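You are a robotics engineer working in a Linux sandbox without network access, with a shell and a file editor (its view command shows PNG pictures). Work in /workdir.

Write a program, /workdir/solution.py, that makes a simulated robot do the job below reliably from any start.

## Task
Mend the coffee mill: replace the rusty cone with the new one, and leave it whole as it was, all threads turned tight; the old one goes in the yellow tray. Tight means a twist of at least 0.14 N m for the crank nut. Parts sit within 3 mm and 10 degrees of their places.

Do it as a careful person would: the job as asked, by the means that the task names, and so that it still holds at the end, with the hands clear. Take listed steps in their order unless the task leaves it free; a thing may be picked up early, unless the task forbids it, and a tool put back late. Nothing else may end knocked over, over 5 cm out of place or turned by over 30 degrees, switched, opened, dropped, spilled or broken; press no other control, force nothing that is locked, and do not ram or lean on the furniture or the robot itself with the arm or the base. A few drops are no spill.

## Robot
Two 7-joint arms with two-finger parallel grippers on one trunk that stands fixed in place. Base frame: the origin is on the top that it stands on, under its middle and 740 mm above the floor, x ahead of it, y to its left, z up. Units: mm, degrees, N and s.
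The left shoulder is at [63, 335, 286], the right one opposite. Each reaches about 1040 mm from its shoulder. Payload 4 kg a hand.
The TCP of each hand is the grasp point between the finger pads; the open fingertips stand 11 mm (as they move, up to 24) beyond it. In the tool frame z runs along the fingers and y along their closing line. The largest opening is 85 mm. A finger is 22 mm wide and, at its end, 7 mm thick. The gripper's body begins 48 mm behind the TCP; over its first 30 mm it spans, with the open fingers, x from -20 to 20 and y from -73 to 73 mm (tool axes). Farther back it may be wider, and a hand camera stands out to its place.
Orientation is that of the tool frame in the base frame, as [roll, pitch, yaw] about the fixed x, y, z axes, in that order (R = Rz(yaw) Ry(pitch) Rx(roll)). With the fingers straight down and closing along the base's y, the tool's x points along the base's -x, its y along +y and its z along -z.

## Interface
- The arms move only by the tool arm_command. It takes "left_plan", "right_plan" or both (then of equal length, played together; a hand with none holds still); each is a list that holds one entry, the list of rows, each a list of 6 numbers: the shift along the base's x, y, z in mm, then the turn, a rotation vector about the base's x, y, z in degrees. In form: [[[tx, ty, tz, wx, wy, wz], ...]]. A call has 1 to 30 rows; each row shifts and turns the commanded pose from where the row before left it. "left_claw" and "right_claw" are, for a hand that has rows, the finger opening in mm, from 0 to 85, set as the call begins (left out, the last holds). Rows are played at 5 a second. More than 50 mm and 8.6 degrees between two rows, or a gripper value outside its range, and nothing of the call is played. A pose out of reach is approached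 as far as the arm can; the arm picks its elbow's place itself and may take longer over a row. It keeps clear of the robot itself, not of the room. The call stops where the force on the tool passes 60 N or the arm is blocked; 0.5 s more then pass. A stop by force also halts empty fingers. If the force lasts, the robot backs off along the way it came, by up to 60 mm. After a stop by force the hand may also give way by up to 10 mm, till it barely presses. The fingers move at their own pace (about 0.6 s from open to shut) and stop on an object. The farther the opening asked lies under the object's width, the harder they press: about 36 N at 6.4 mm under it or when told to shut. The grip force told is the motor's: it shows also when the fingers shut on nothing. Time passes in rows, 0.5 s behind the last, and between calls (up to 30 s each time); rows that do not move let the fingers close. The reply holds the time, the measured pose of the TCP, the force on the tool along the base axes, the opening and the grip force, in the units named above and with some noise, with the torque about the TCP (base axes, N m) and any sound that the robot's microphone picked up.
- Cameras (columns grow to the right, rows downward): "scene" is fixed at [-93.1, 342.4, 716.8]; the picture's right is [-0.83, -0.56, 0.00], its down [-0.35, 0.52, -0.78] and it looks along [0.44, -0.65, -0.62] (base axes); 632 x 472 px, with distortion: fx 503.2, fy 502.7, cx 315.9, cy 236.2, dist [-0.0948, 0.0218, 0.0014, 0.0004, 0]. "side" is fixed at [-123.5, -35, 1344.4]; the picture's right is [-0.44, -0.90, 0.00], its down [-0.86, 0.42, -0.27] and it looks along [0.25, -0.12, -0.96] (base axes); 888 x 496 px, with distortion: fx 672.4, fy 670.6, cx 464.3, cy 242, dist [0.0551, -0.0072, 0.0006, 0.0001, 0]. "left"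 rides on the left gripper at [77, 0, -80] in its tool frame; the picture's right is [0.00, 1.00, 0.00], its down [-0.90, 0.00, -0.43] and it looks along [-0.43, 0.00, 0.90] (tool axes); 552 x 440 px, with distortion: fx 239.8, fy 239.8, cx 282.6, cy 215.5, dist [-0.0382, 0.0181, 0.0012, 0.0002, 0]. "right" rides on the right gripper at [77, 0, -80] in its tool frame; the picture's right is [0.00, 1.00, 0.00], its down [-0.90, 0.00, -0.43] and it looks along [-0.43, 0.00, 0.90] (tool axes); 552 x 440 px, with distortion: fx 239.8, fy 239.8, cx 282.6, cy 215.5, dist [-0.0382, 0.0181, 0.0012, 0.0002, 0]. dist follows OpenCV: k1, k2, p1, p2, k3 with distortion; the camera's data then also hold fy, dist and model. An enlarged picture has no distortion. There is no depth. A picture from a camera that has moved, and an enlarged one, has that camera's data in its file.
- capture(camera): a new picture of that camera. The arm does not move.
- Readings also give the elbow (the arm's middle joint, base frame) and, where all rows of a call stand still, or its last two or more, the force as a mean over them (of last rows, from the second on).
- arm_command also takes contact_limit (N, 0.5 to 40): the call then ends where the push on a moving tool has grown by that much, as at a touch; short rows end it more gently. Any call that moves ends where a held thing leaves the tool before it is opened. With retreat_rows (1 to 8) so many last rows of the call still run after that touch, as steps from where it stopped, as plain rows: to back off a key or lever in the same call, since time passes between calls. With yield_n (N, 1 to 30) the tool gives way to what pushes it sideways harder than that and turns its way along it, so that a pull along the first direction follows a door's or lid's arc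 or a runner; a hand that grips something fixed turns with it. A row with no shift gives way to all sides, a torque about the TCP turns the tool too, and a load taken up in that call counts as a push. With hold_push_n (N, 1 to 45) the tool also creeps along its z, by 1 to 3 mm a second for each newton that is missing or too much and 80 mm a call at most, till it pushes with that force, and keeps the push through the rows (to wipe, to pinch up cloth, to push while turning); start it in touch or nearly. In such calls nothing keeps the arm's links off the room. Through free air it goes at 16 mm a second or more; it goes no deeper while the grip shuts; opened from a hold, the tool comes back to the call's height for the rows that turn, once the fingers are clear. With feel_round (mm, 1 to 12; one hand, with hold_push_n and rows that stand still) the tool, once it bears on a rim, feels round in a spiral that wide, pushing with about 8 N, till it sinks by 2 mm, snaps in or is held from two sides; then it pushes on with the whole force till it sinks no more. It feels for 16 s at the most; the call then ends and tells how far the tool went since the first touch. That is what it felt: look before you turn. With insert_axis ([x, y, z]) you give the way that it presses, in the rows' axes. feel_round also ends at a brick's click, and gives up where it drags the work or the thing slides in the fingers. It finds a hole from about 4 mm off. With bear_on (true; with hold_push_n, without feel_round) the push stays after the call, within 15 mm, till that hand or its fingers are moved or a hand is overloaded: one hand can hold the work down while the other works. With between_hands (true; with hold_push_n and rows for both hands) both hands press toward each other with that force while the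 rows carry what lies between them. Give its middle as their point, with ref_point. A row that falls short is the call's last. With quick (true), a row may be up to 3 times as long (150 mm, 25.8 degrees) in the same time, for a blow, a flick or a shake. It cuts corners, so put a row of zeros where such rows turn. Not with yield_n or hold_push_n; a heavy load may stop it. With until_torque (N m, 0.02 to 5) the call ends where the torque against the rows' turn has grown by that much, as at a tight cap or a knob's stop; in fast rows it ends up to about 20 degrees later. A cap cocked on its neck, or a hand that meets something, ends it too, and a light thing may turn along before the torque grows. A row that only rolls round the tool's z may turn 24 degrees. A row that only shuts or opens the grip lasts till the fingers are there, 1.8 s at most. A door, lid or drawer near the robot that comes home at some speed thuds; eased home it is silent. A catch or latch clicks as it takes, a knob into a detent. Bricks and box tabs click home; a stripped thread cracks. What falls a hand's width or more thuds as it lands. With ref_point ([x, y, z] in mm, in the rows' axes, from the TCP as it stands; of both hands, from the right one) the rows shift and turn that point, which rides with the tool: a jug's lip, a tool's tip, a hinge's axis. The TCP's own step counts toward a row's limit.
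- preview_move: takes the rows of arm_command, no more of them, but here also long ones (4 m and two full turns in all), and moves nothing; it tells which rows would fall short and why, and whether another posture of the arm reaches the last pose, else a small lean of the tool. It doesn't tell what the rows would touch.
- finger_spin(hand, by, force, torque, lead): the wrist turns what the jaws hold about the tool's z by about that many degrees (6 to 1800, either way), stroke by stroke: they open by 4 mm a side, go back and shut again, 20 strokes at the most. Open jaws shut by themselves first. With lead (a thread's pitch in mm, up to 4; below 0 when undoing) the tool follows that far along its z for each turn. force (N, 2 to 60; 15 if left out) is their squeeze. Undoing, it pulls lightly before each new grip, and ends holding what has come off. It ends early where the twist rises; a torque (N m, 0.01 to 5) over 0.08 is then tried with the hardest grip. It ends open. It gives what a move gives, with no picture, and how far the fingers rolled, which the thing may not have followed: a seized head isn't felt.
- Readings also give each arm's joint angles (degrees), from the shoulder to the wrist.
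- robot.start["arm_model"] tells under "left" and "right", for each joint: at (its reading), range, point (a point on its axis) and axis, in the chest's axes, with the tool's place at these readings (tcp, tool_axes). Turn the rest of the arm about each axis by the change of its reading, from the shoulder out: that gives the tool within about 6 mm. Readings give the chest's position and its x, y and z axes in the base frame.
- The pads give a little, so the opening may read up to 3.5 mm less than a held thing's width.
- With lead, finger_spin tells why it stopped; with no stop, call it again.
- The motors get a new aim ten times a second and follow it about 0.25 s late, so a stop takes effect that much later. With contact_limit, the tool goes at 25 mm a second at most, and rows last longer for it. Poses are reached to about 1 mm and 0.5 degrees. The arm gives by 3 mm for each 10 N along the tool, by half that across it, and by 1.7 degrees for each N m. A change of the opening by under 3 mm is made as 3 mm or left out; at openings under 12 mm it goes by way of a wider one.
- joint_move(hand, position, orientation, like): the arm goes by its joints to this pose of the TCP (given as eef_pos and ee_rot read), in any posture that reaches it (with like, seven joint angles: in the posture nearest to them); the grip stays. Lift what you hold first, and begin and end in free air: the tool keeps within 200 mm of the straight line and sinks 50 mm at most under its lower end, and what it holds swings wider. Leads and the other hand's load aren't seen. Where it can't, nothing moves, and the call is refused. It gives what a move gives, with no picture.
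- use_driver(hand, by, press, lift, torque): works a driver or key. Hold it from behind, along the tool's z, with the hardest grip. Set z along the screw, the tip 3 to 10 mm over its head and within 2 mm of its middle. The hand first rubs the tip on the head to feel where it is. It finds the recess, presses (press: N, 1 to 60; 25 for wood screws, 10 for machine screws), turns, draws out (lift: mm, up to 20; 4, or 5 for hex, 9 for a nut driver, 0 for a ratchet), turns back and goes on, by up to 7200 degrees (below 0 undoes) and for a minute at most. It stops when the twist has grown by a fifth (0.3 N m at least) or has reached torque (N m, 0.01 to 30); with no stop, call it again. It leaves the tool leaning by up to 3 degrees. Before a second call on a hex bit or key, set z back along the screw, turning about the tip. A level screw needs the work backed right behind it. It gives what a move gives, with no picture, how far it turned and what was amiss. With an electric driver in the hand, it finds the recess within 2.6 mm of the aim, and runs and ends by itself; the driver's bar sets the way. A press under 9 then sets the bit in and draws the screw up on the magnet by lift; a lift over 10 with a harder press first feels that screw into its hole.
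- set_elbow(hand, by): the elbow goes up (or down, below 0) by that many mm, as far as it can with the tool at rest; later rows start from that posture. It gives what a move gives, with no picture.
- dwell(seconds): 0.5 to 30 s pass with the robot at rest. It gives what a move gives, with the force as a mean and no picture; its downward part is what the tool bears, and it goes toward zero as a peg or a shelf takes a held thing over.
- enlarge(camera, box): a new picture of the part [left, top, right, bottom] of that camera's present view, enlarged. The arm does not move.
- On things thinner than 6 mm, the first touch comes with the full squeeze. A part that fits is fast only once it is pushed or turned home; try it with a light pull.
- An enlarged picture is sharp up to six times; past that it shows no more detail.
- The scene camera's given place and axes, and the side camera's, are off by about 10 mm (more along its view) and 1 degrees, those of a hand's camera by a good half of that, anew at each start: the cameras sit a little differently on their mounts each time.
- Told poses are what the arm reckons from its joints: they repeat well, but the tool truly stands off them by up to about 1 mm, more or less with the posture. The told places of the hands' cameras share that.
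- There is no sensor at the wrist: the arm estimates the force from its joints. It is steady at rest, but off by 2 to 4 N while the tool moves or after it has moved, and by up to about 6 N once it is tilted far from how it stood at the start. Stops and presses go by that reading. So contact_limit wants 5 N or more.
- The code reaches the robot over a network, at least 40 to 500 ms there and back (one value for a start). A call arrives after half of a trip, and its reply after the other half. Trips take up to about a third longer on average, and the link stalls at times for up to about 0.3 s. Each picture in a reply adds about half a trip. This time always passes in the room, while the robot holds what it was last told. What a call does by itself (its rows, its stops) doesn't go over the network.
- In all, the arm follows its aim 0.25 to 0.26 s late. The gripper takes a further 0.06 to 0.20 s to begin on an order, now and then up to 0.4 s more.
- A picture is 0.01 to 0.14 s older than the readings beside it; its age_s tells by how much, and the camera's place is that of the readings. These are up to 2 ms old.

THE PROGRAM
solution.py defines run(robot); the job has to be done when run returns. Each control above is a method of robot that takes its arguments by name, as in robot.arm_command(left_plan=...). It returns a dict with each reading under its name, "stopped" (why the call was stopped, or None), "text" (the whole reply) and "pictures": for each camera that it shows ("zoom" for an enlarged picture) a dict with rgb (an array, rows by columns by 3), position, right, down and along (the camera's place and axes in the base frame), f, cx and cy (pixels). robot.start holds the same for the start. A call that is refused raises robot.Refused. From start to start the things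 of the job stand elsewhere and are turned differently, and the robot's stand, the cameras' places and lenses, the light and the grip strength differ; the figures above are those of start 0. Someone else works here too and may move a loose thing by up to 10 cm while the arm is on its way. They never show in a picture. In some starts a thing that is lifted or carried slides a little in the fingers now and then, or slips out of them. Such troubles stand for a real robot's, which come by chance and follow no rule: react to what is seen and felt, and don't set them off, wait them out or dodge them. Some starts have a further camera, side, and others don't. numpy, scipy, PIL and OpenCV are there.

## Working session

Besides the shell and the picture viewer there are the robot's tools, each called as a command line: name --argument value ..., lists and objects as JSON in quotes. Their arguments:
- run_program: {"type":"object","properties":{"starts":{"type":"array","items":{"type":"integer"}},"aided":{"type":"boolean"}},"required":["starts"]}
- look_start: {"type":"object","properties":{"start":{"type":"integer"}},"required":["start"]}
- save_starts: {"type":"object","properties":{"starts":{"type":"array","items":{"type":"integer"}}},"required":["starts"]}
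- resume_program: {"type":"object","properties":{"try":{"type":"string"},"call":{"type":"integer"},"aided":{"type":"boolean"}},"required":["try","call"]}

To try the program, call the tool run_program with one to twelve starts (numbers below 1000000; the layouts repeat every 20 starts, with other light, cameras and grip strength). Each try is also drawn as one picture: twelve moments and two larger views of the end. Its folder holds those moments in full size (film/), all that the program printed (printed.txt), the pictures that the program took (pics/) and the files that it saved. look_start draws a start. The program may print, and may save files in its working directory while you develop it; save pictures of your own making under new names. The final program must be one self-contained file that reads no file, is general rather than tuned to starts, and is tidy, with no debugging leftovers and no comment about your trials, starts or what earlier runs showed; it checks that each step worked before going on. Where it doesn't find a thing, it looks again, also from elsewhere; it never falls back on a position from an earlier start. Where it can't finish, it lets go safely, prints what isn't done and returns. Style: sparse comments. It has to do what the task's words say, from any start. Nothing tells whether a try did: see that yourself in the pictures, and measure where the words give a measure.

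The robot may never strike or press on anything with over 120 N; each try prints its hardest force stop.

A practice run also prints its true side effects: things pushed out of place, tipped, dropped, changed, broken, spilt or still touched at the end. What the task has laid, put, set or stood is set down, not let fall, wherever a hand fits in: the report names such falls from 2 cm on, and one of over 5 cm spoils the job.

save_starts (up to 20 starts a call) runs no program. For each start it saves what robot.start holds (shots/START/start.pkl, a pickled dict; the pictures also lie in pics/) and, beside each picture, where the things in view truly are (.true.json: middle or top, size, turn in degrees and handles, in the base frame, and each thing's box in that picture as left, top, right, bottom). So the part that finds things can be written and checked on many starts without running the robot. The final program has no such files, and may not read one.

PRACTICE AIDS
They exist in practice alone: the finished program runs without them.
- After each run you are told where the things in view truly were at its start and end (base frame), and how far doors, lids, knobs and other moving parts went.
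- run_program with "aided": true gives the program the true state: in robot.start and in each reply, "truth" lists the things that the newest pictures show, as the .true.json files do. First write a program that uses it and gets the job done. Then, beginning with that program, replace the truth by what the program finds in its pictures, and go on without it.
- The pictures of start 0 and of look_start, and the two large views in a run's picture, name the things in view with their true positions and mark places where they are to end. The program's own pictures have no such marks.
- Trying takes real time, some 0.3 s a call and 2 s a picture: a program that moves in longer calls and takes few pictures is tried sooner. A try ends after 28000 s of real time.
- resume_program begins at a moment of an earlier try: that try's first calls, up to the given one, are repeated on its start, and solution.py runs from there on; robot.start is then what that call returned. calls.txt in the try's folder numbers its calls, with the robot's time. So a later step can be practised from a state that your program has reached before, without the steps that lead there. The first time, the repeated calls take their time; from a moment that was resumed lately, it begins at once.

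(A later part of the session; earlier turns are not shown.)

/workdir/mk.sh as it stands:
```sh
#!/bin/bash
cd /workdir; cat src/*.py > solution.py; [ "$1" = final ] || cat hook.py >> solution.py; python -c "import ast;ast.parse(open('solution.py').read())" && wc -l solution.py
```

```bash
cd /workdir; cat src/f_job.py
```

```text
# ---------------------------------------------------------------- the job

CARRY, HOVER, SWEEP, TIGHT = 195.0, 70.0, 190.0, 0.14
TILTS = (0, 10, -10, 20, -20, 30, -30, 45, -45)
AREA = ((450, 0), (250, 330), (250, -330), (60, 170), (60, -170), (450, 300), (450, -300))
LIKELY, SURE, INFEASIBLE = 0.34, 0.5, 100.0


def grasp(part, yaw, tilt=0):
    """The tool's pose in the part's frame; the pads' corners stay above the part's foot."""
    corner = 4.2 + 3 * np.cos(np.radians(tilt)) + 6.9 * abs(np.sin(np.radians(tilt)))
    return backed(tool((0, 0, max(part.grip, corner + 1.4)), yaw, tilt), 16)


def raised(T, z):
    return shifted(T, Z * max(z - T[2, 3], 0))


class Job:
    def __init__(self, robot):
        readings = dict(robot.start)
        self.robot, self.room = robot, Room()
        self.arms = [Arm(robot, readings, name) for name in ("left", "right")]
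        self.arm = None
        lit = (-2.5, 1.0)
        self.mill = Thing("mill", joined((MILL, standing()), (SHAFT, standing())), 180,
                          np.vstack([square(47, 47, 50.5), square(35, 35, RIM)]), [lit, (0.3, 1.4), (-0.15, 0.3)])
        self.tray = Thing("tray", TRAY, 180, square(30, 24, TRAY_FLOOR), [lit, (0.04, 0.35), (0.2, 1.1)], TRAY_WALLS)
        skirt = np.vstack([ring(12.3, 8, n=6), ring(6.7, 33, n=4)])
        self.rusty = Part("rusty cone", CONE, 40, skirt, [(-3, 0.2), (0.1, 0.6), (0.0, 0.28)], standing(z=50), 27, 17.5)
        self.new = Part("new cone", CONE, 40, skirt, [lit, (-0.09, 0.09), (-0.09, 0.09)], standing(z=50), 27, 17.5)
        self.bar = Part("bridge bar", BAR, 180, grid((-42, -30, -18, 18, 30, 42), [0], [9]),
                        [(-3, -0.2), (-0.06, 0.14), (-0.08, 0.1)], standing(z=RIM), 8.6, 18)
        self.crank = Part("crank", CRANK, 360, ring(5, 33, KNOB_X, n=6), [lit, (0.08, 0.35), (0.08, 0.36)],
                          standing(z=102, yaw=-90), 9, 18)
        self.nut = Part("crank nut", NUT, 0, ring(9, 13, n=8), [lit, (0.06, 0.42), (0.2, 0.9)],
                        standing(z=NUT_TIGHT), 10.5, 26.5)
        self.things = [self.mill, self.tray, self.rusty, self.new, self.bar, self.crank, self.nut]
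        self.mounted = [self.rusty, self.bar, self.nut]

    # what stands where

    def around(self, *without):
        held = [arm.part for arm in self.arms]
        return [(thing.body, thing.pose) for thing in self.things
                if thing.pose is not None and thing not in without and thing not in held]

    def screens(self, thing, T):
        """What may hide the thing if it stands at T."""
        held = [(arm.part.body, arm.pose @ arm.held) for arm in self.arms if arm.part not in (None, thing)]
        if thing is self.mill:
            return held + [(part.body, T @ part.seat) for part in self.mounted]
        return held + self.around(thing)

    def note(self, thing, T):
        if thing.period == 180 and thing.pose is not None and T[:3, 0] @ thing.pose[:3, 0] < 0:
            T = T @ standing(yaw=180)
        thing.pose = T
        if thing is self.mill:
            for part in self.mounted:
                part.pose = T @ part.seat

    def hidden(self, arm, view):
        """The pixels that the robot itself and its load take up."""
        load = pieces(arm.part.shape, arm.pose @ arm.held) if arm.part else []
        links = [link for other in self.arms for link in other.links()[:2 if other is arm else 4]]
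        links = [link for link in links if apply(inverse(view.pose), link)[:, 2].min() > 30]
        return view.stencil(pieces(*view.screens[0]) + load + links, grow=round(view.f / 80))

    def map_room(self, arm, view):
        hidden = self.hidden(arm, view)
        known = view.stencil([p for item in self.around() for p in pieces(*item)], grow=round(view.f / 35))
        self.room.carve(view, (bare_table(view, hidden) | known) & ~hidden)
        self.room.block(np.zeros(2), 58, 400)
        for other in self.arms:
            self.room.block(other.shoulder, 52, 400)

    # finding things

    def examine(self, arm, thing, T, reach):
        """Fit a thing that rests near T to a close-up. Gives how well it fits, and its pose."""
        view = arm.see(apply(T, thing.shape.bulk), reach + 4)
        screens = self.screens(thing, T)
        blur = max(0.7, thing.shape.radius / 60)
        shifts = grid(span(reach, blur), span(reach, blur), [0])
        spins = [T @ standing(yaw=a) for a in yaws(thing, 5)] if thing.round else [
            frame(T[:3, 3], turn(Z * a) @ T[:3, :3]) for a in span(reach, 2)]
        scores = np.array([scan(view, thing.shape, S, shifts, blur, screens) for S in spins])
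        i, j = np.unravel_index(scores.argmax(), scores.shape)
        T = fit([view], thing.shape, shifted(spins[i], shifts[j]), (2, 2, 0.3, 0, 0, 3), 2, screens)
        return self.quality(view, thing, T), T

    def quality(self, view, thing, T):
        screens = self.screens(thing, T)
        share, length = agreement([view], thing.shape, T, screens)
        return share * min(1.0, length / (2.5 * thing.shape.radius), 0.3 + 2 * colour_share(view, thing, T, screens))

    def pick_out(self, arm, view, thing, centre, reach):
        """Look for the thing in a wide view. Gives how well the best find fits, and its pose."""
        blur = 1.6 if thing.shape.radius < 40 else 3.0
        cells = grid(span(reach, 1.2 * blur), span(reach, 1.2 * blur), [0]) + (*centre[:2], 0)
        cells = cells[view.covers(view.project(cells), -20)]
        rests = [standing(yaw=a) for a in yaws(thing, 20 if thing.round else 5)]
        best = 0.0, None
        for T in spot(view, thing, cells, rests, blur, bare_table(view, self.hidden(arm, view)), count=5):
            best = max(best, self.examine(arm, thing, T, 4), key=lambda found: found[0])
            if best[0] > SURE:
                break
        return best

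    def search(self, thing):
        """Look for a thing from one side after another, first round the place where it was last."""
        print(f"Looking for the {thing.name}.")
        last = [] if thing.pose is None else [thing.pose[:2, 3]] * 3
        before, thing.pose, eyes = thing.pose, None, []
        for place in [*last, *AREA]:
            try:
                arm = self.go_and_see(np.array([*place, 0.0]), 380, eyes)
            except Dropped:
                thing.pose = before
                raise
            except Hindered:
                continue
            view = arm.see_all(sharp=True)
            eyes.append(view.eye)
            quality, T = self.pick_out(arm, view, thing, place, 200)
            if quality > LIKELY + 0.05:
                thing.pose = before
                self.note(thing, T)
                self.map_room(arm, view)
                return
        raise Unfinished(f"the {thing.name} is not to be seen")

    def look_again(self, arm, thing):
        """Check where a thing stands before it is touched, and find it anew if it has been moved."""
        quality, T = self.examine(arm, thing, thing.pose, 6)
        if quality < LIKELY:
            self.search(thing)
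            raise Hindered(f"the {thing.name} was not where it had been")
        self.note(thing, T)

    def check_hold(self, arm):
        """Measure how the part lies in the fingers."""
        part, T = arm.part, arm.pose @ arm.held
        view = arm.see(apply(T, part.shape.bulk), 9)
        pivot = (0, 0, part.grip)
        about = frame(apply(T, pivot), arm.pose[:3, :3])
        shifts = grid(span(8, 0.7), [0], span(8, 0.7))
        starts = [T]
        for pitch in span(24, 6):
            S = nudge(T, np.array([0, 0, 0, 0, pitch, 0]), about)
            moves = shifts @ about[:3, :3].T
            starts.append(shifted(S, moves[scan(view, part.shape, S, moves, 0.7).argmax()]))
        starts = [T] + sorted(starts[1:], key=lambda S: -agreement([view], part.shape, S, slack=0.7)[0])[:3]
        spread = (1.0, 0.3, 0.7, 0.4, 1.5, 0.6)
        fits = [fit([view], part.shape, S, spread, 1.5, axes=about, pivot=pivot) for S in starts]
        shares = [agreement([view], part.shape, S)[0] for S in fits]
        best = int(np.argmax(np.add(shares, [0.04, 0, 0, 0])))
        arm.held = inverse(arm.pose) @ fits[best]
        return shares[best]

    # moving about

    def cost(self, arm, poses, opening, known, backs=(0, 30, HOVER)):
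        """What speaks against each tool pose and the straight way to it."""
        total = np.max([arm.strain(backed(poses, by)) for by in backs], 0)
        total = np.where(total < 1, 10 * total.clip(0) ** 3, INFEASIBLE)
        fine = np.flatnonzero(total < INFEASIBLE)
        for by in backs if len(fine) else ():
            touch, near = self.room.crowding(backed(poses[fine], by), hand_points(opening), known)
            total[fine] += 10 * (touch > 0) + 4 * touch + 0.7 * np.sqrt(near)
        return total + (0 if self.arm in (None, arm) else 8)

    def park(self, arm):
        goal = tool((130, 640 * arm.side, 450), 77 * arm.side)
        if apart(arm.pose, goal) > 40:
            self.route(arm, goal)

    def route(self, arm, goal, claw=None):
        """Up, across at a height that clears everything, and down."""
        arm.aim = start = arm.pose
        points = hand_points(max(round(arm.opening), claw or 0))
        if arm.part:
            points = np.vstack([points, apply(arm.held, arm.part.points)])
        nearby = np.linalg.norm((goal - start)[:2, 3]) < 20 and np.linalg.norm(rotvec(goal @ inverse(start))) < 20
        for top in (0,) * int(nearby) + (CARRY, 250, 330, 400):
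            A, B = raised(start, top), raised(goal, top)
            across = arm.swing(A, B)
            touch = self.room.crowding(np.array([A, *across]), points, self.around())[0]
            if touch.max() > max(touch[0], touch[-1]):
                continue
            path = (straight(start, A) if A[2, 3] > start[2, 3] else []) + across
            path += straight(B, goal) if B[2, 3] > goal[2, 3] else []
            if arm.reaches(path):
                arm.follow(path, claw)
                arm.raise_elbow()
                return
        raise Hindered(f"the {arm.name} arm has no clear way")

    def travel(self, arm, goal, claw=None):
        for other in self.arms:
            if other is not arm:
                self.park(other)
        self.route(arm, goal, claw)

    def go_and_see(self, point, distance, eyes):
        """Aim a hand's camera at the point, from a side that differs from the earlier `eyes`."""
        options = []
        for arm in [arm for arm in self.arms if arm.part] or self.arms:
            poses = np.array([tool((0, 0, 0), yaw, tilt) for yaw in range(0, 360, 15) for tilt in (0, 15, 30, 45)])
            poses[:, :3, 3] = point - poses[:, :3, :3] @ apply(CAMERA, Z * distance)
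            cost = self.cost(arm, poses, 85, self.around(), backs=(0,))
            for eye in eyes:
                cost += 12 * np.exp(-(np.linalg.norm((poses @ CAMERA)[:, :3, 3] - eye, axis=1) / 130) ** 2)
            options.append((cost.min(), arm, poses[cost.argmin()]))
        cost, arm, pose = min(options, key=lambda option: option[0])
        if cost >= INFEASIBLE:
            raise Hindered("that place is out of sight")
        self.travel(arm, pose, None if arm.part else 85)
        return arm

    # choosing a grasp and a place

    def free_spots(self, part):
        """Upright poses on bare table near the mill, within easy reach of the working arm, and their costs."""
        known = [p for item in self.around(part) for p in pieces(*item)]
        gaps = self.room.gaps(known + pieces(CRANK, self.mill.pose @ self.crank.seat))
        places = grid(span(420, 20), span(420, 20), [0]) + self.mill.pose[:3, 3] * [1, 1, 0]
        away = np.linalg.norm(places - self.mill.pose[:3, 3], axis=1)
        reach = np.linalg.norm((places - self.arm.shoulder)[:, :2], axis=1)
        keep = (away > 140) & (reach > 290) & (reach < 610) & (gaps[self.room.index(places)] > 30)
        spins = np.array([standing(yaw=a) for a in range(0, 360, 20 if not part.round else 40)])
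        poses = np.repeat(spins[None], keep.sum(), 0)
        poses[..., :3, 3] = places[keep, None]
        poses = poses.reshape(-1, 4, 4)
        outline = part.points[::3] @ poses[:, :3, :3].transpose(0, 2, 1) + poses[:, None, :3, 3]
        gap = gaps[self.room.index(outline)].min(1)
        cost = np.repeat(away[keep] / 40 + ((reach[keep] - 450) / 110) ** 2, len(spins)) + ((62 - gap).clip(0) / 10) ** 2
        order = np.argsort(cost)[:160]
        order = order[gap[order] > 15]
        return poses[order], cost[order]

    def places(self, part, where):
        """The poses in which the part may come to rest there, and their costs."""
        if where == "aside":
            return self.free_spots(part)
        if where == "tray":
            poses = [self.tray.pose @ standing(z=TRAY_FLOOR, yaw=a) for a in range(0, 360, 15)]
            return np.array(poses), np.zeros(len(poses))
        spins = np.arange(0, 360, part.period or 15)
        poses = np.array([self.mill.pose @ part.seat @ standing(yaw=a) for a in spins])
        return poses, (spins > 0) * (0.0 if part.round else 30.0)

    def grasps(self, part):
        """For each arm and tilt, the best ways to take the part where it lies: (cost, arm, grasp)."""
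        holder = next((arm for arm in self.arms if arm.part is part), None)
        if holder:
            return [(0.0, holder, inverse(holder.held))]
        options, known = [], self.around()
        on_mill = part in self.mounted
        for arm in [self.arm] if on_mill else self.arms:
            for tilt in TILTS[:1 if on_mill else None if part.round else 7]:
                ways = np.array([grasp(part, yaw, tilt) for yaw in range(0, 360, 15 if part.round else 180)])
                poses = part.pose @ ways
                cost = self.cost(arm, poses, part.opening, known) + abs(tilt) / 6
                if apart(arm.pose, part.pose) < 130:
                    cost += [min(np.linalg.norm(rotvec(T @ inverse(arm.pose))) / 10, 4) for T in poses]
                options += [(cost[i], arm, ways[i]) for i in np.argsort(cost)[:1 if part.round else 2]]
        return sorted(options, key=lambda option: option[0])

    def plan(self, part, where):
        """Who takes the part how, and where it is put; by way of the table if no one grasp serves both ends."""
        options, known, best = self.grasps(part), self.around(part), (INFEASIBLE,)
        for target in dict.fromkeys((where, "aside")):
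            poses, costs = self.places(part, target)
            extra = 0 if target == where else 25
            for first, arm, way in options:
                if first + extra >= best[0] or not len(poses):
                    break
                if target == "mill" and (arm is not self.arm or way[2, 2] > -np.cos(np.radians(8 if arm.part else 1))):
                    continue
                cost = first + extra + costs + self.cost(arm, poses @ way, part.opening, known * (target != "mill"))
                if cost.min() < best[0]:
< truncated lines 286-292 >
    def take(self, part, where):
        arm, way, _, _ = self.plan(part, where)
        self.travel(arm, backed(part.pose @ way, HOVER), part.opening)
        self.look_again(arm, self.mill if part in self.mounted else part)
        taker, way, _, _ = self.plan(part, where)
        goal = part.pose @ way
        if taker is not arm or np.linalg.norm(rotvec(goal @ inverse(arm.pose))) > 25:
            return
        arm.line(backed(goal, HOVER))
        arm.settle(backed(goal, 28), 0.7)
        self.look_again(arm, self.mill if part in self.mounted else part)
        goal = frame(apply(part.pose, way[:3, 3]), (goal if part.round else part.pose @ way)[:3, :3])
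        arm.line(backed(goal, 28))
        if arm.feel(goal, 10) and apart(arm.pose, goal) > 3:
            arm.line(backed(goal, HOVER))
            raise Hindered(f"the fingers met something on the way to the {part.name}")
        arm.settle(goal, 0.7)
        arm.grip(0)
        if not -4 < arm.opening - part.width < 2.5:
            arm.release(part.opening + 6)
            arm.line(backed(goal, HOVER))
            raise Hindered(f"the fingers did not close on the {part.name}")
        self.lift(arm, part)

    def lift(self, arm, part):
        held = inverse(arm.pose) @ part.pose
        arm.part, arm.held = part, shifted(held, -Y * apply(held, (0, 0, part.grip))[1])
        if part in self.mounted:
            start = arm.aim
            self.mounted.remove(part)
            if arm.feel(shifted(start, Z * (SHAFT_TOP + 8 - part.pose[2, 3])), 12):
                arm.feel(start, 7)
                arm.release(part.opening)
                self.mounted.append(part)
                arm.line(backed(start, HOVER))
                raise Hindered(f"the {part.name} sticks on the shaft")
        arm.line(shifted(arm.aim, Z * 25), 25)

    def spot_is_free(self, arm, T):
        view = arm.see_all()
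        hidden = self.hidden(arm, view)
        points = (apply(T, arm.part.points)[::2, None] + ring(14, 0, n=6)).reshape(-1, 3) * [1, 1, 0]
        points = points[view.pick(~ndimage.binary_dilation(hidden, iterations=8), points)]
        taken = points[~view.pick(bare_table(view, hidden), points)]
        if len(taken) <= 0.1 * len(points) + 2:
            return True
        self.room.block(taken.mean(0), 30, 50)
        return False

    def set_down(self, arm, T, target):
        part = arm.part
        self.travel(arm, shifted(T @ inverse(arm.held), Z * HOVER))
        if target == "tray":
            self.look_again(arm, self.tray)
            T = frame(apply(self.tray.pose, Z * TRAY_FLOOR), T[:3, :3])
        elif not self.spot_is_free(arm, T):
            raise Hindered("the spot is taken")
        arm.line(shifted(T @ inverse(arm.held), Z * 35))
        self.check_hold(arm)
        goal = T @ inverse(arm.held)
        arm.line(shifted(goal, Z * 30))
        arm.feel(shifted(goal, -Z * 4), 6)
        if arm.pose[2, 3] > goal[2, 3] + 4:
            arm.line(shifted(goal, Z * HOVER))
            if target == "aside":
                self.room.block(T[:3, 3], 35, 30)
            raise Hindered(f"something lay under the {part.name}")
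        arm.release(part.opening)
        part.pose = T
        arm.line(backed(arm.aim, HOVER))
        self.look_again(arm, part)

    def set_on_mill(self, arm, T, attempt):
        part = arm.part
        seat = inverse(self.mill.pose) @ T
        self.travel(arm, raised(T @ inverse(arm.held), CARRY))
        self.look_again(arm, self.mill)
        T = self.mill.pose @ seat
        above = shifted(T, Z * (SHAFT_TOP + 5 - T[2, 3]) + heading(137 * attempt) * min(0.4 * attempt, 1.2))
        arm.line(shifted(above @ inverse(arm.held), Z * 7))
        self.check_hold(arm)
        arm.settle(above @ inverse(arm.held))
        goal = shifted(arm.aim, Z * (T[2, 3] - above[2, 3] - 3))
        for limit in (7, 11):
            arm.feel(goal, limit)
            short = (arm.pose @ arm.held)[2, 3] - T[2, 3]
            if short < 1.8:
                break
        else:
            arm.feel(shifted(arm.aim, Z * (above[2, 3] - T[2, 3] - short + 5)), 15)
            raise Hindered(f"the {part.name} stopped {short:.0f} mm short of its seat")
        arm.release(part.opening)
        part.pose = T
        self.mounted.append(part)
        arm.line(backed(arm.aim, HOVER))

    def bring(self, part, where):
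        """Get the part onto the mill, into the tray or aside, whatever happens to it on the way."""
        misses = 0
        for _ in range(24):
            try:
                if part.pose is None:
                    self.search(part)
                if not any(arm.part for arm in self.arms):
                    self.take(part, where)
                    continue
                arm, _, target, T = self.plan(part, where)
                if target == "mill":
                    misses += 1
                    self.set_on_mill(arm, T, misses - 1)
                else:
                    self.set_down(arm, T, target)
                if target == where:
                    return
            except Dropped as trouble:
                print(f"Trouble: {trouble}.")
                self.search(part)
            except Hindered as trouble:
                print(f"Trouble: {trouble}.")
        raise Unfinished(f"the {part.name} could not be put in its place")

    # the nut

    def on_nut(self, roll):
        yaw = bearing(self.mill.pose[:3, 3] - self.arm.shoulder) + roll
        return standing(*self.nut.pose[:3, 3]) @ grasp(self.nut, yaw)

    def set_nut(self, height):
        self.nut.seat = standing(z=height)
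        self.nut.pose = self.mill.pose @ self.nut.seat

    def reach_for_nut(self):
        """Check the mill's place, put the open fingers round the nut, and measure how high it stands."""
        arm, nut = self.arm, self.nut
        self.travel(arm, backed(self.on_nut(0), 50), nut.opening)
        self.look_again(arm, self.mill)
        arm.settle(backed(self.on_nut(0), 22))
        view = arm.see(apply(nut.pose, NUT.bulk), 10)
        rises = span(7, 0.3)[:, None] * Z
        T = shifted(nut.pose, rises[scan(view, NUT, nut.pose, rises, 0.5).argmax()])
        T = fit([view], NUT, T, (0.05, 0.3, 2, 0, 0, 0), 1.5, axes=arm.pose)
        if agreement([view], NUT, T)[0] < 0.25:
            raise Hindered("the nut is not on the shaft")
        self.set_nut(T[2, 3] - self.mill.pose[2, 3])
        if arm.feel(self.on_nut(0), 10):
            raise Hindered("the fingers met something on the way to the nut")
        return nut.seat[2, 3]

    def roll_to(self, roll, rise=0.0, step=23.0, **options):
        arm = self.arm
        angle = roll - arm.polar(arm.aim)[5]
        n = int(abs(angle) / step) + 1
        poses = [frame(arm.aim[:3, 3] + Z * rise * t, turn(Z * angle * t) @ arm.aim[:3, :3]) for t in np.arange(1, n + 1) / n]
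        return arm.play(poses, **options)

    def stroke(self, way):
        """Turn the nut by one sweep of the wrist, up (+1) or down (-1). Tells whether it went freely."""
        arm, rise = self.arm, way * PITCH * SWEEP / 360
        self.roll_to(-way * SWEEP / 2)
        arm.settle(shifted(self.on_nut(-way * SWEEP / 2), Z * 0.4 * min(way, 0)), 0.7)
        arm.grip(0)
        if not -4 < arm.opening - self.nut.width < 2.5:
            arm.grip(self.nut.opening)
            raise Hindered("the fingers did not close on the nut")
        stop = self.roll_to(way * SWEEP / 2, rise, 20, **({} if way > 0 else {"until_torque": 0.2}))
        arm.grip(self.nut.opening - 4)
        self.set_nut(self.nut.seat[2, 3] + rise)
        return stop is None

    def run_nut(self, height, way):
        """Run the nut along its thread to just short of that height, watching that it follows."""
        for _ in range(7):
            strokes = int((height - self.reach_for_nut()) * way / PITCH * 360 / SWEEP - 0.8)
            if strokes < 1:
                return
            free = all(self.stroke(way) for _ in range(min(strokes, 6)))
            self.roll_to(0)
            if not free and way < 0:
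                self.reach_for_nut()
                return
        raise Unfinished("the nut does not follow its thread")

    def undo_nut(self):
        arm = self.arm
        self.run_nut(NUT_LOOSE, 1)
        for _ in range(4):
            reply = arm.call("finger_spin", hand=arm.name, by=-540, lead=-PITCH, force=30)
            if "come off" in reply["text"]:
                arm.grip(0)
                self.nut.seat = standing(z=NUT_LOOSE)
                self.nut.pose = standing(*apply(arm.pose, inverse(grasp(self.nut, 0))[:3, 3]))
                self.lift(arm, self.nut)
                return
        raise Unfinished("the nut does not come off")

    def twist(self):
        """Turn the nut on in small steps until the wrist feels a firm twist, and give that twist."""
        arm = self.arm
        arm.line(self.on_nut(30))
        arm.grip(0)
        arm.play([arm.aim] * 3)
        felt = 0.0
        idle = arm.read("moment")[2]
        for _ in range(14):
            arm.play([frame(arm.aim[:3, 3], turn(-Z * 1.5) @ arm.aim[:3, :3])] * 4)
            felt = arm.read("moment")[2] - idle
            if felt > TIGHT + 0.1:
                break
        arm.grip(self.nut.opening)
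        return felt

    def tighten_nut(self):
        arm = self.arm
        self.run_nut(NUT_TIGHT + 0.3, -1)
        for _ in range(4):
            arm.call("finger_spin", hand=arm.name, by=720, lead=PITCH, force=30, torque=TIGHT + 0.06)
            arm.grip(self.nut.opening)
            height = self.reach_for_nut()
            twist = self.twist()
            print(f"The nut stands at {height:.1f} mm and bears {twist:.2f} N m.")
            if twist > TIGHT + 0.05 and height < NUT_TIGHT + 1.5:
                return
        raise Unfinished("the nut does not go tight")

    def persist(self, step):
        for _ in range(5):
            try:
                return step()
            except Dropped as trouble:
                print(f"Trouble: {trouble}.")
                return self.search(self.nut)
            except Hindered as trouble:
                print(f"Trouble: {trouble}.")
        raise Unfinished("too much went wrong")

    # the whole

    def survey(self):
        for arm in sorted(self.arms, key=lambda arm: arm.side * arm.pose[1, 3]):
            for rise in (100, 50, 20):
                path = straight(arm.aim, raised(arm.aim, min(arm.aim[2, 3] + rise, 420)))
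                if arm.reaches(path):
                    arm.follow(path)
                    break
            arm.follow(arm.swing(arm.aim, tool((330, 170 * arm.side, 450), 0, 8)))
            arm.raise_elbow()
        views = {}
        for arm in self.arms:
            if not (arm.calibrate() or arm.calibrate()):
                raise Unfinished(f"the {arm.name} camera does not show the fingers as it should")
            arm.white = table_colour(arm.see_all())
            views[arm] = arm.see_all(sharp=True)
        for thing in (self.mill, self.tray, self.new):
            best = 0.0, None
            for arm, view in views.items():
                if best[0] < SURE:
                    best = max(best, self.pick_out(arm, view, thing, (300, 0), 560), key=lambda found: found[0])
            if best[0] > LIKELY:
                self.note(thing, best[1])
        if self.mill.pose is not None:
            self.find_crank(views.values())
        for arm, view in views.items():
            self.map_room(arm, view)
        for thing in (self.mill, self.tray, self.new):
            if thing.pose is None:
                self.search(thing)
        self.arm = min(self.arms, key=lambda arm: abs(np.linalg.norm((self.mill.pose[:3, 3] - arm.shoulder)[:2]) - 470))

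    def find_crank(self, views):
        """See which way the crank points, and turn the mill's frame so that this is its -y."""
        seats = [standing(z=102, yaw=a) for a in range(0, 360, 3)]
        screens = self.around(self.crank, self.mill)
        scores = [sum(scan(view, CRANK, self.mill.pose @ seat, np.zeros((1, 3)), 1.5, screens)[0]
                      + 0.2 * colour_share(view, self.crank, self.mill.pose @ seat) for view in views) for seat in seats]
        T = fit(views, CRANK, self.mill.pose @ seats[np.argmax(scores)], (0, 0, 0, 0, 0, 3), 3, screens)
        if T[:3, 0] @ self.mill.pose[:3, 1] > 0:
            self.mill.pose = self.mill.pose @ standing(yaw=180)
        self.crank.seat = inverse(self.mill.pose) @ T
        self.mounted = [self.rusty, self.bar, self.crank, self.nut]
        self.note(self.mill, self.mill.pose)

    def study_mill(self):
        """Look at the whole mill from three sides, which also tells the camera's place more exactly."""
        arm, views = self.arm, []
        for roll in (-70, 70, 0):
            self.travel(arm, backed(self.on_nut(roll), 95), 85)
            self.look_again(arm, self.mill)
            if views and apart(first, self.mill.pose) > 5:
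                raise Hindered("the mill has been moved")
            first = self.mill.pose
            views.append(arm.see(apply(self.mill.pose, ring(92, 60)), 5))
        self.find_crank(views)
        whole = joined((self.mill.shape, standing()), *[(part.shape, part.seat) for part in self.mounted[1:]])
        T, change = adjust([(view, whole, (), None) for view in views] + arm.pad_sights, self.mill.pose,
                           (2, 2, 0.5, 0, 0, 2), 2, mount_spread=(1, 1, 1, 0.3, 0.3, 0.3))
        arm.mount = arm.mount @ change
        self.note(self.mill, T)
        self.find_crank(views)

    def steps(self):
        return [("look over the table", self.survey),
                ("study the mill", lambda: self.persist(self.study_mill)),
                ("undo the nut", lambda: self.persist(self.undo_nut)),
                ("lay the nut aside", lambda: self.bring(self.nut, "aside")),
                ("take off the crank", lambda: self.bring(self.crank, "aside")),
                ("take off the bridge bar", lambda: self.bring(self.bar, "aside")),
                ("put the rusty cone in the tray", lambda: self.bring(self.rusty, "tray")),
                ("fit the new cone", lambda: self.bring(self.new, "mill")),
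                ("fit the bridge bar", lambda: self.bring(self.bar, "mill")),
                ("fit the crank", lambda: self.bring(self.crank, "mill")),
                ("put the nut on", lambda: self.bring(self.nut, "mill")),
                ("tighten the nut", lambda: self.persist(self.tighten_nut))]

    def withdraw(self):
        for arm in self.arms:
            if not arm.part:
                arm.play(straight(arm.aim, raised(arm.aim, 240)))


def run(robot):
    job = Job(robot)
    steps = job.steps()
    try:
        while steps:
            steps[0][1]()
            print(f"Done: {steps.pop(0)[0]}.")
    except (Unfinished, Hindered, robot.Refused) as trouble:
        print(f"Stopping, as {trouble}. Not done: {', '.join(name for name, _ in steps)}.")
    job.withdraw()
```

```bash
cd /workdir; sed -n 280,295p src/f_job.py; cat dev.py pk.py; ./mk.sh
```

```text
                if first + extra >= best[0] or not len(poses):
                    break
                if target == "mill" and (arm is not self.arm or way[2, 2] > -np.cos(np.radians(8 if arm.part else 1))):
                    continue
                cost = first + extra + costs + self.cost(arm, poses @ way, part.opening, known * (target != "mill"))
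                if cost.min() < best[0]:
                    best = cost.min(), arm, way, target, poses[cost.argmin()]
        if len(best) == 1:
            raise Unfinished(f"no hand can get at the {part.name}")
        return best[1:]

    # taking and putting

    def take(self, part, where):
        arm, way, _, _ = self.plan(part, where)
        self.travel(arm, backed(part.pose @ way, HOVER), part.opening)
import pickle, numpy as np, cv2, json, glob, sys, time, os
for f in sorted(glob.glob('/workdir/src/*.py')): exec(compile(open(f).read(),f,'exec'))
from pk import sheet, lab
def toolpose(p):
    s=p['state'];h=p['hand']; return frame(s[h+'_eef_pos'],Rotation.from_euler('xyz',s[h+'_ee_rot'],degrees=True).as_matrix())
def told(p):
    U,_,V=np.linalg.svd(np.c_[p['right'],p['down'],p['along']]); return frame(p['position'],U@V)
def load(r): return pickle.load(open(glob.glob(f'/workdir/runs/{r}*/pics.pkl')[0],'rb'))
def draw(view,items,up=1,screens=()):
    im=cv2.resize(view.rgb,None,fx=up,fy=up,interpolation=cv2.INTER_CUBIC) if up!=1 else view.rgb.copy()
    for k,(shape,T) in enumerate(items):
        _,px,_=view.edges(shape,T,[i for j,i in enumerate(items) if j!=k]+list(screens),spacing=4/up)
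        for u in px: im[int(round((u[1]+.5)*up-.5)),int(round((u[0]+.5)*up-.5))]=[(0,255,0),(0,255,255),(255,0,255),(255,255,0),(80,80,255)][k%5]
    return im
import pickle,sys,cv2,numpy as np
def sheet(ims,out,cols,s=1.0):
    ims=[cv2.resize(i,None,fx=s,fy=s,interpolation=cv2.INTER_AREA) if s!=1 else i for i in ims]
    H=max(i.shape[0] for i in ims); W=max(i.shape[1] for i in ims); o=[]
    for i in ims:
        c=np.zeros((H,W,3),np.uint8); c[:i.shape[0],:i.shape[1]]=i; o.append(c)
    while len(o)%cols: o.append(np.zeros_like(o[0]))
    cv2.imwrite(out,np.vstack([np.hstack(o[r:r+cols]) for r in range(0,len(o),cols)])[...,::-1])
def lab(im,t):
    im=np.ascontiguousarray(im).copy(); cv2.putText(im,t,(4,18),0,0.6,(255,255,0),2); return im
if __name__=='__main__':
    P=pickle.load(open(sys.argv[1]+'/pics.pkl','rb'))
    if len(sys.argv)==2: print([(i,p['tag']) for i,p in enumerate(P)])
    else: sheet([lab(P[int(i)]['rgb'],f"{i} {P[int(i)]['tag']}") for i in sys.argv[4:]],'view/a.png',int(sys.argv[2]),float(sys.argv[3]))
1528 solution.py
```

run_program --starts '[5,0,7]' --aided true

```text
start 5: the program ran to its end; ended at 468 s after 157 calls; force stops 0; side effects: none; picture: runs/013_start5/film.png
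truly, at the start (base frame, mm): coffee mill middle [181.0, -24.0, 63.0], turned -87.0 degrees; new cone middle [304.0, 174.0, 17.0], turned 15.0 degrees; bridge bar middle [181.0, -24.0, 93.0], turned -87.0 degrees; mill crank middle [141.0, -26.0, 121.0], turned -177.0 degrees; crank nut middle [181.0, -24.0, 125.0], turned -87.0 degrees; rusty cone middle [181.0, -24.0, 67.0], turned -87.0 degrees; scrap top [203.0, -238.0, 4.0], turned -117.0 degrees; leaflet middle [465.0, -158.0, 133.0], turned -105.0 degrees; fondue lid middle [447.0, 192.0, 15.0], turned -90.0 degrees; splash guard middle [572.0, 162.0, 12.0], turned -90.0 degrees; yellow fondue fork middle [426.0, 349.0, 15.0], turned 0.0 degrees; white fondue fork middle [462.0, 349.0, 15.0], turned 0.0 degrees; blue fondue fork middle [498.0, 349.0, 15.0], turned 0.0 degrees; green fondue fork middle [534.0, 349.0, 15.0], turned 0.0 degrees; fork rest middle [482.0, 342.0, 6.0], turned -90.0 degrees; fondue pot middle [652.0, 297.0, 28.0], turned -90.0 degrees
truly, at the end (base frame, mm): coffee mill middle [181.0, -24.0, 63.0], turned -87.0 degrees; new cone middle [304.0, 174.0, 17.0], turned 15.0 degrees; bridge bar middle [181.0, -24.0, 93.0], turned -87.0 degrees; mill crank middle [140.0, -26.0, 118.0], turned -177.0 degrees; crank nut middle [181.0, -24.0, 131.0], turned -71.0 degrees; rusty cone middle [181.0, -24.0, 67.0], turned -87.0 degrees; scrap top [203.0, -238.0, 4.0], turned -117.0 degrees; yellow tray middle [203.0, -238.0, 11.0], turned -117.0 degrees; leaflet middle [465.0, -158.0, 133.0], turned -105.0 degrees; fondue lid middle [447.0, 192.0, 15.0], turned -90.0 degrees
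#38 t=29 Done: look over the table.
#52 t=64 Done: study the mill.
#155 t=466 Stopping, as the nut does not come off. Not done: undo the nut, lay the nut aside, take off the crank, take off the bridge bar, put the rusty cone in the tray, fit the new cone, fit the bridge bar, fit the crank, put the nut on, tighten the nut.
real 546 cpu 16

start 0: the program ran to its end; ended at 341 s after 222 calls; force stops 0; side effects: cm bridge is still touched; picture: runs/013_start0/film.png
truly, at the start (base frame, mm): coffee mill middle [214.0, -219.0, 63.0], turned -64.0 degrees; new cone middle [251.0, 8.0, 17.0], turned 30.0 degrees; bridge bar middle [214.0, -219.0, 93.0], turned -63.0 degrees; mill crank middle [178.0, -237.0, 121.0], turned -153.0 degrees; crank nut middle [214.0, -219.0, 125.0], turned -64.0 degrees; rusty cone middle [214.0, -219.0, 67.0], turned -64.0 degrees; scrap top [242.0, -406.0, 4.0], turned -107.0 degrees; splash guard middle [572.0, 12.0, 12.0], turned -90.0 degrees; fondue lid middle [447.0, 42.0, 15.0], turned -90.0 degrees; leaflet middle [491.0, -301.0, 133.0], turned -107.0 degrees; green fondue fork middle [534.0, 199.0, 15.0], turned 0.0 degrees; fondue pot middle [652.0, 147.0, 28.0], turned -90.0 degrees; blue fondue fork middle [498.0, 199.0, 15.0], turned 0.0 degrees; white fondue fork middle [462.0, 199.0, 15.0], turned 0.0 degrees; yellow fondue fork middle [426.0, 199.0, 15.0], turned 0.0 degrees; fork rest middle [482.0, 192.0, 6.0], turned -90.0 degrees
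truly, at the end (base frame, mm): coffee mill middle [214.0, -219.0, 63.0], turned -63.0 degrees; new cone middle [251.0, 8.0, 17.0], turned 30.0 degrees; bridge bar middle [213.0, -218.0, 168.0], turned -64.0 degrees; mill crank middle [125.0, -113.0, 19.0], turned 40.0 degrees; crank nut middle [334.0, -138.0, 10.0], turned 109.0 degrees; rusty cone middle [214.0, -219.0, 67.0], turned -63.0 degrees; scrap top [242.0, -406.0, 4.0], turned -107.0 degrees; yellow tray middle [242.0, -406.0, 11.0], turned -107.0 degrees; leaflet middle [491.0, -301.0, 133.0], turned -107.0 degrees; fondue lid middle [447.0, 42.0, 15.0], turned -90.0 degrees
#52 t=34 Done: look over the table.
#66 t=84 Done: study the mill.
#164 t=253 Done: undo the nut.
#175 t=272 Done: lay the nut aside.
#204 t=315 Done: take off the crank.
#221 t=339 Trouble: the left arm has no clear way.
#221 t=339 Trouble: the left arm has no clear way.
#221 t=339 Trouble: the left arm has no clear way.
#221 t=339 Trouble: the left arm has no clear way.
#221 t=339 Trouble: the left arm has no clear way.
#221 t=339 Trouble: the left arm has no clear way.
#221 t=339 Trouble: the left arm has no clear way.
#221 t=339 Trouble: the left arm has no clear way.
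#221 t=339 Trouble: the left arm has no clear way.
#221 t=339 Trouble: the left arm has no clear way.
#221 t=339 Trouble: the left arm has no clear way.
#221 t=339 Trouble: the left arm has no clear way.
#221 t=339 Trouble: the left arm has no clear way.
#221 t=339 Trouble: the left arm has no clear way.
#221 t=339 Trouble: the left arm has no clear way.
#221 t=339 Trouble: the left arm has no clear way.
#221 t=339 Trouble: the left arm has no clear way.
#221 t=339 Trouble: the left arm has no clear way.
#221 t=339 Trouble: the left arm has no clear way.
#221 t=339 Trouble: the left arm has no clear way.
#221 t=339 Trouble: the left arm has no clear way.
#221 t=339 Trouble: the left arm has no clear way.
#221 t=339 Trouble: the left arm has no clear way.
#221 t=339 Stopping, as the bridge bar could not be put in its place. Not done: take off the bridge bar, put the rusty cone in the tray, fit the new cone, fit the bridge bar, fit the crank, put the nut on, tighten the nut.
real 384 cpu 28

start 7: the program ran to its end; ended at 682 s after 521 calls; force stops 0; side effects: none; picture: runs/013_start7/film.png
truly, at the start (base frame, mm): coffee mill middle [182.0, 110.0, 63.0], turned -10.0 degrees; new cone middle [42.0, 216.0, 17.0], turned 123.0 degrees; bridge bar middle [182.0, 110.0, 93.0], turned -10.0 degrees; mill crank middle [175.0, 70.0, 121.0], turned -100.0 degrees; crank nut middle [182.0, 110.0, 125.0], turned -10.0 degrees; rusty cone middle [182.0, 110.0, 67.0], turned -10.0 degrees; scrap top [355.0, -19.0, 4.0], turned -46.0 degrees; yellow tray middle [355.0, -19.0, 11.0], turned -46.0 degrees; leaflet middle [438.0, 238.0, 133.0], turned -60.0 degrees; splash guard middle [290.0, 519.0, 12.0], turned -45.0 degrees; fondue pot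 middle [251.0, 671.0, 28.0], turned -45.0 degrees; fondue lid middle [180.0, 452.0, 15.0], turned -45.0 degrees; green fondue fork middle [131.0, 625.0, 15.0], turned 45.0 degrees; blue fondue fork middle [106.0, 599.0, 15.0], turned 45.0 degrees; white fondue fork middle [80.0, 574.0, 15.0], turned 45.0 degrees
truly, at the end (base frame, mm): coffee mill middle [182.0, 110.0, 63.0], turned -10.0 degrees; new cone middle [182.0, 110.0, 67.0], turned -89.0 degrees; bridge bar middle [182.0, 110.0, 93.0], turned -10.0 degrees; mill crank middle [173.0, 71.0, 121.0], turned -103.0 degrees; crank nut middle [182.0, 110.0, 125.0], turned 41.0 degrees; rusty cone middle [356.0, -18.0, 21.0], turned -128.0 degrees; scrap top [355.0, -19.0, 4.0], turned -46.0 degrees; yellow tray middle [355.0, -19.0, 11.0], turned -46.0 degrees; leaflet middle [438.0, 238.0, 133.0], turned -60.0 degrees; fondue lid middle [180.0, 452.0, 15.0], turned -45.0 degrees; green fondue fork middle [131.0, 625.0, 15.0], turned 45.0 degrees; blue fondue fork middle [106.0, 599.0, 15.0], turned 45.0 degrees; white fondue fork middle [80.0, 574.0, 15.0], turned 45.0 degrees; fondue pot middle [251.0, 671.0, 28.0], turned -45.0 degrees
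#46 t=27 Done: look over the table.
#60 t=60 Done: study the mill.
#175 t=222 Done: undo the nut.
#186 t=240 Done: lay the nut aside.
#211 t=265 Done: take off the crank.
#237 t=296 Done: take off the bridge bar.
#261 t=328 Done: put the rusty cone in the tray.
#293 t=372 Looking for the new cone.
#305 t=375 Trouble: the new cone was not where it had been.
#351 t=429 Done: fit the new cone.
#376 t=460 Done: fit the bridge bar.
#400 t=485 Done: fit the crank.
#426 t=512 Done: put the nut on.
#519 t=680 The nut stands at 115.0 mm and bears 0.50 N m.
#519 t=680 Done: tighten the nut.
real 802 cpu 34
```

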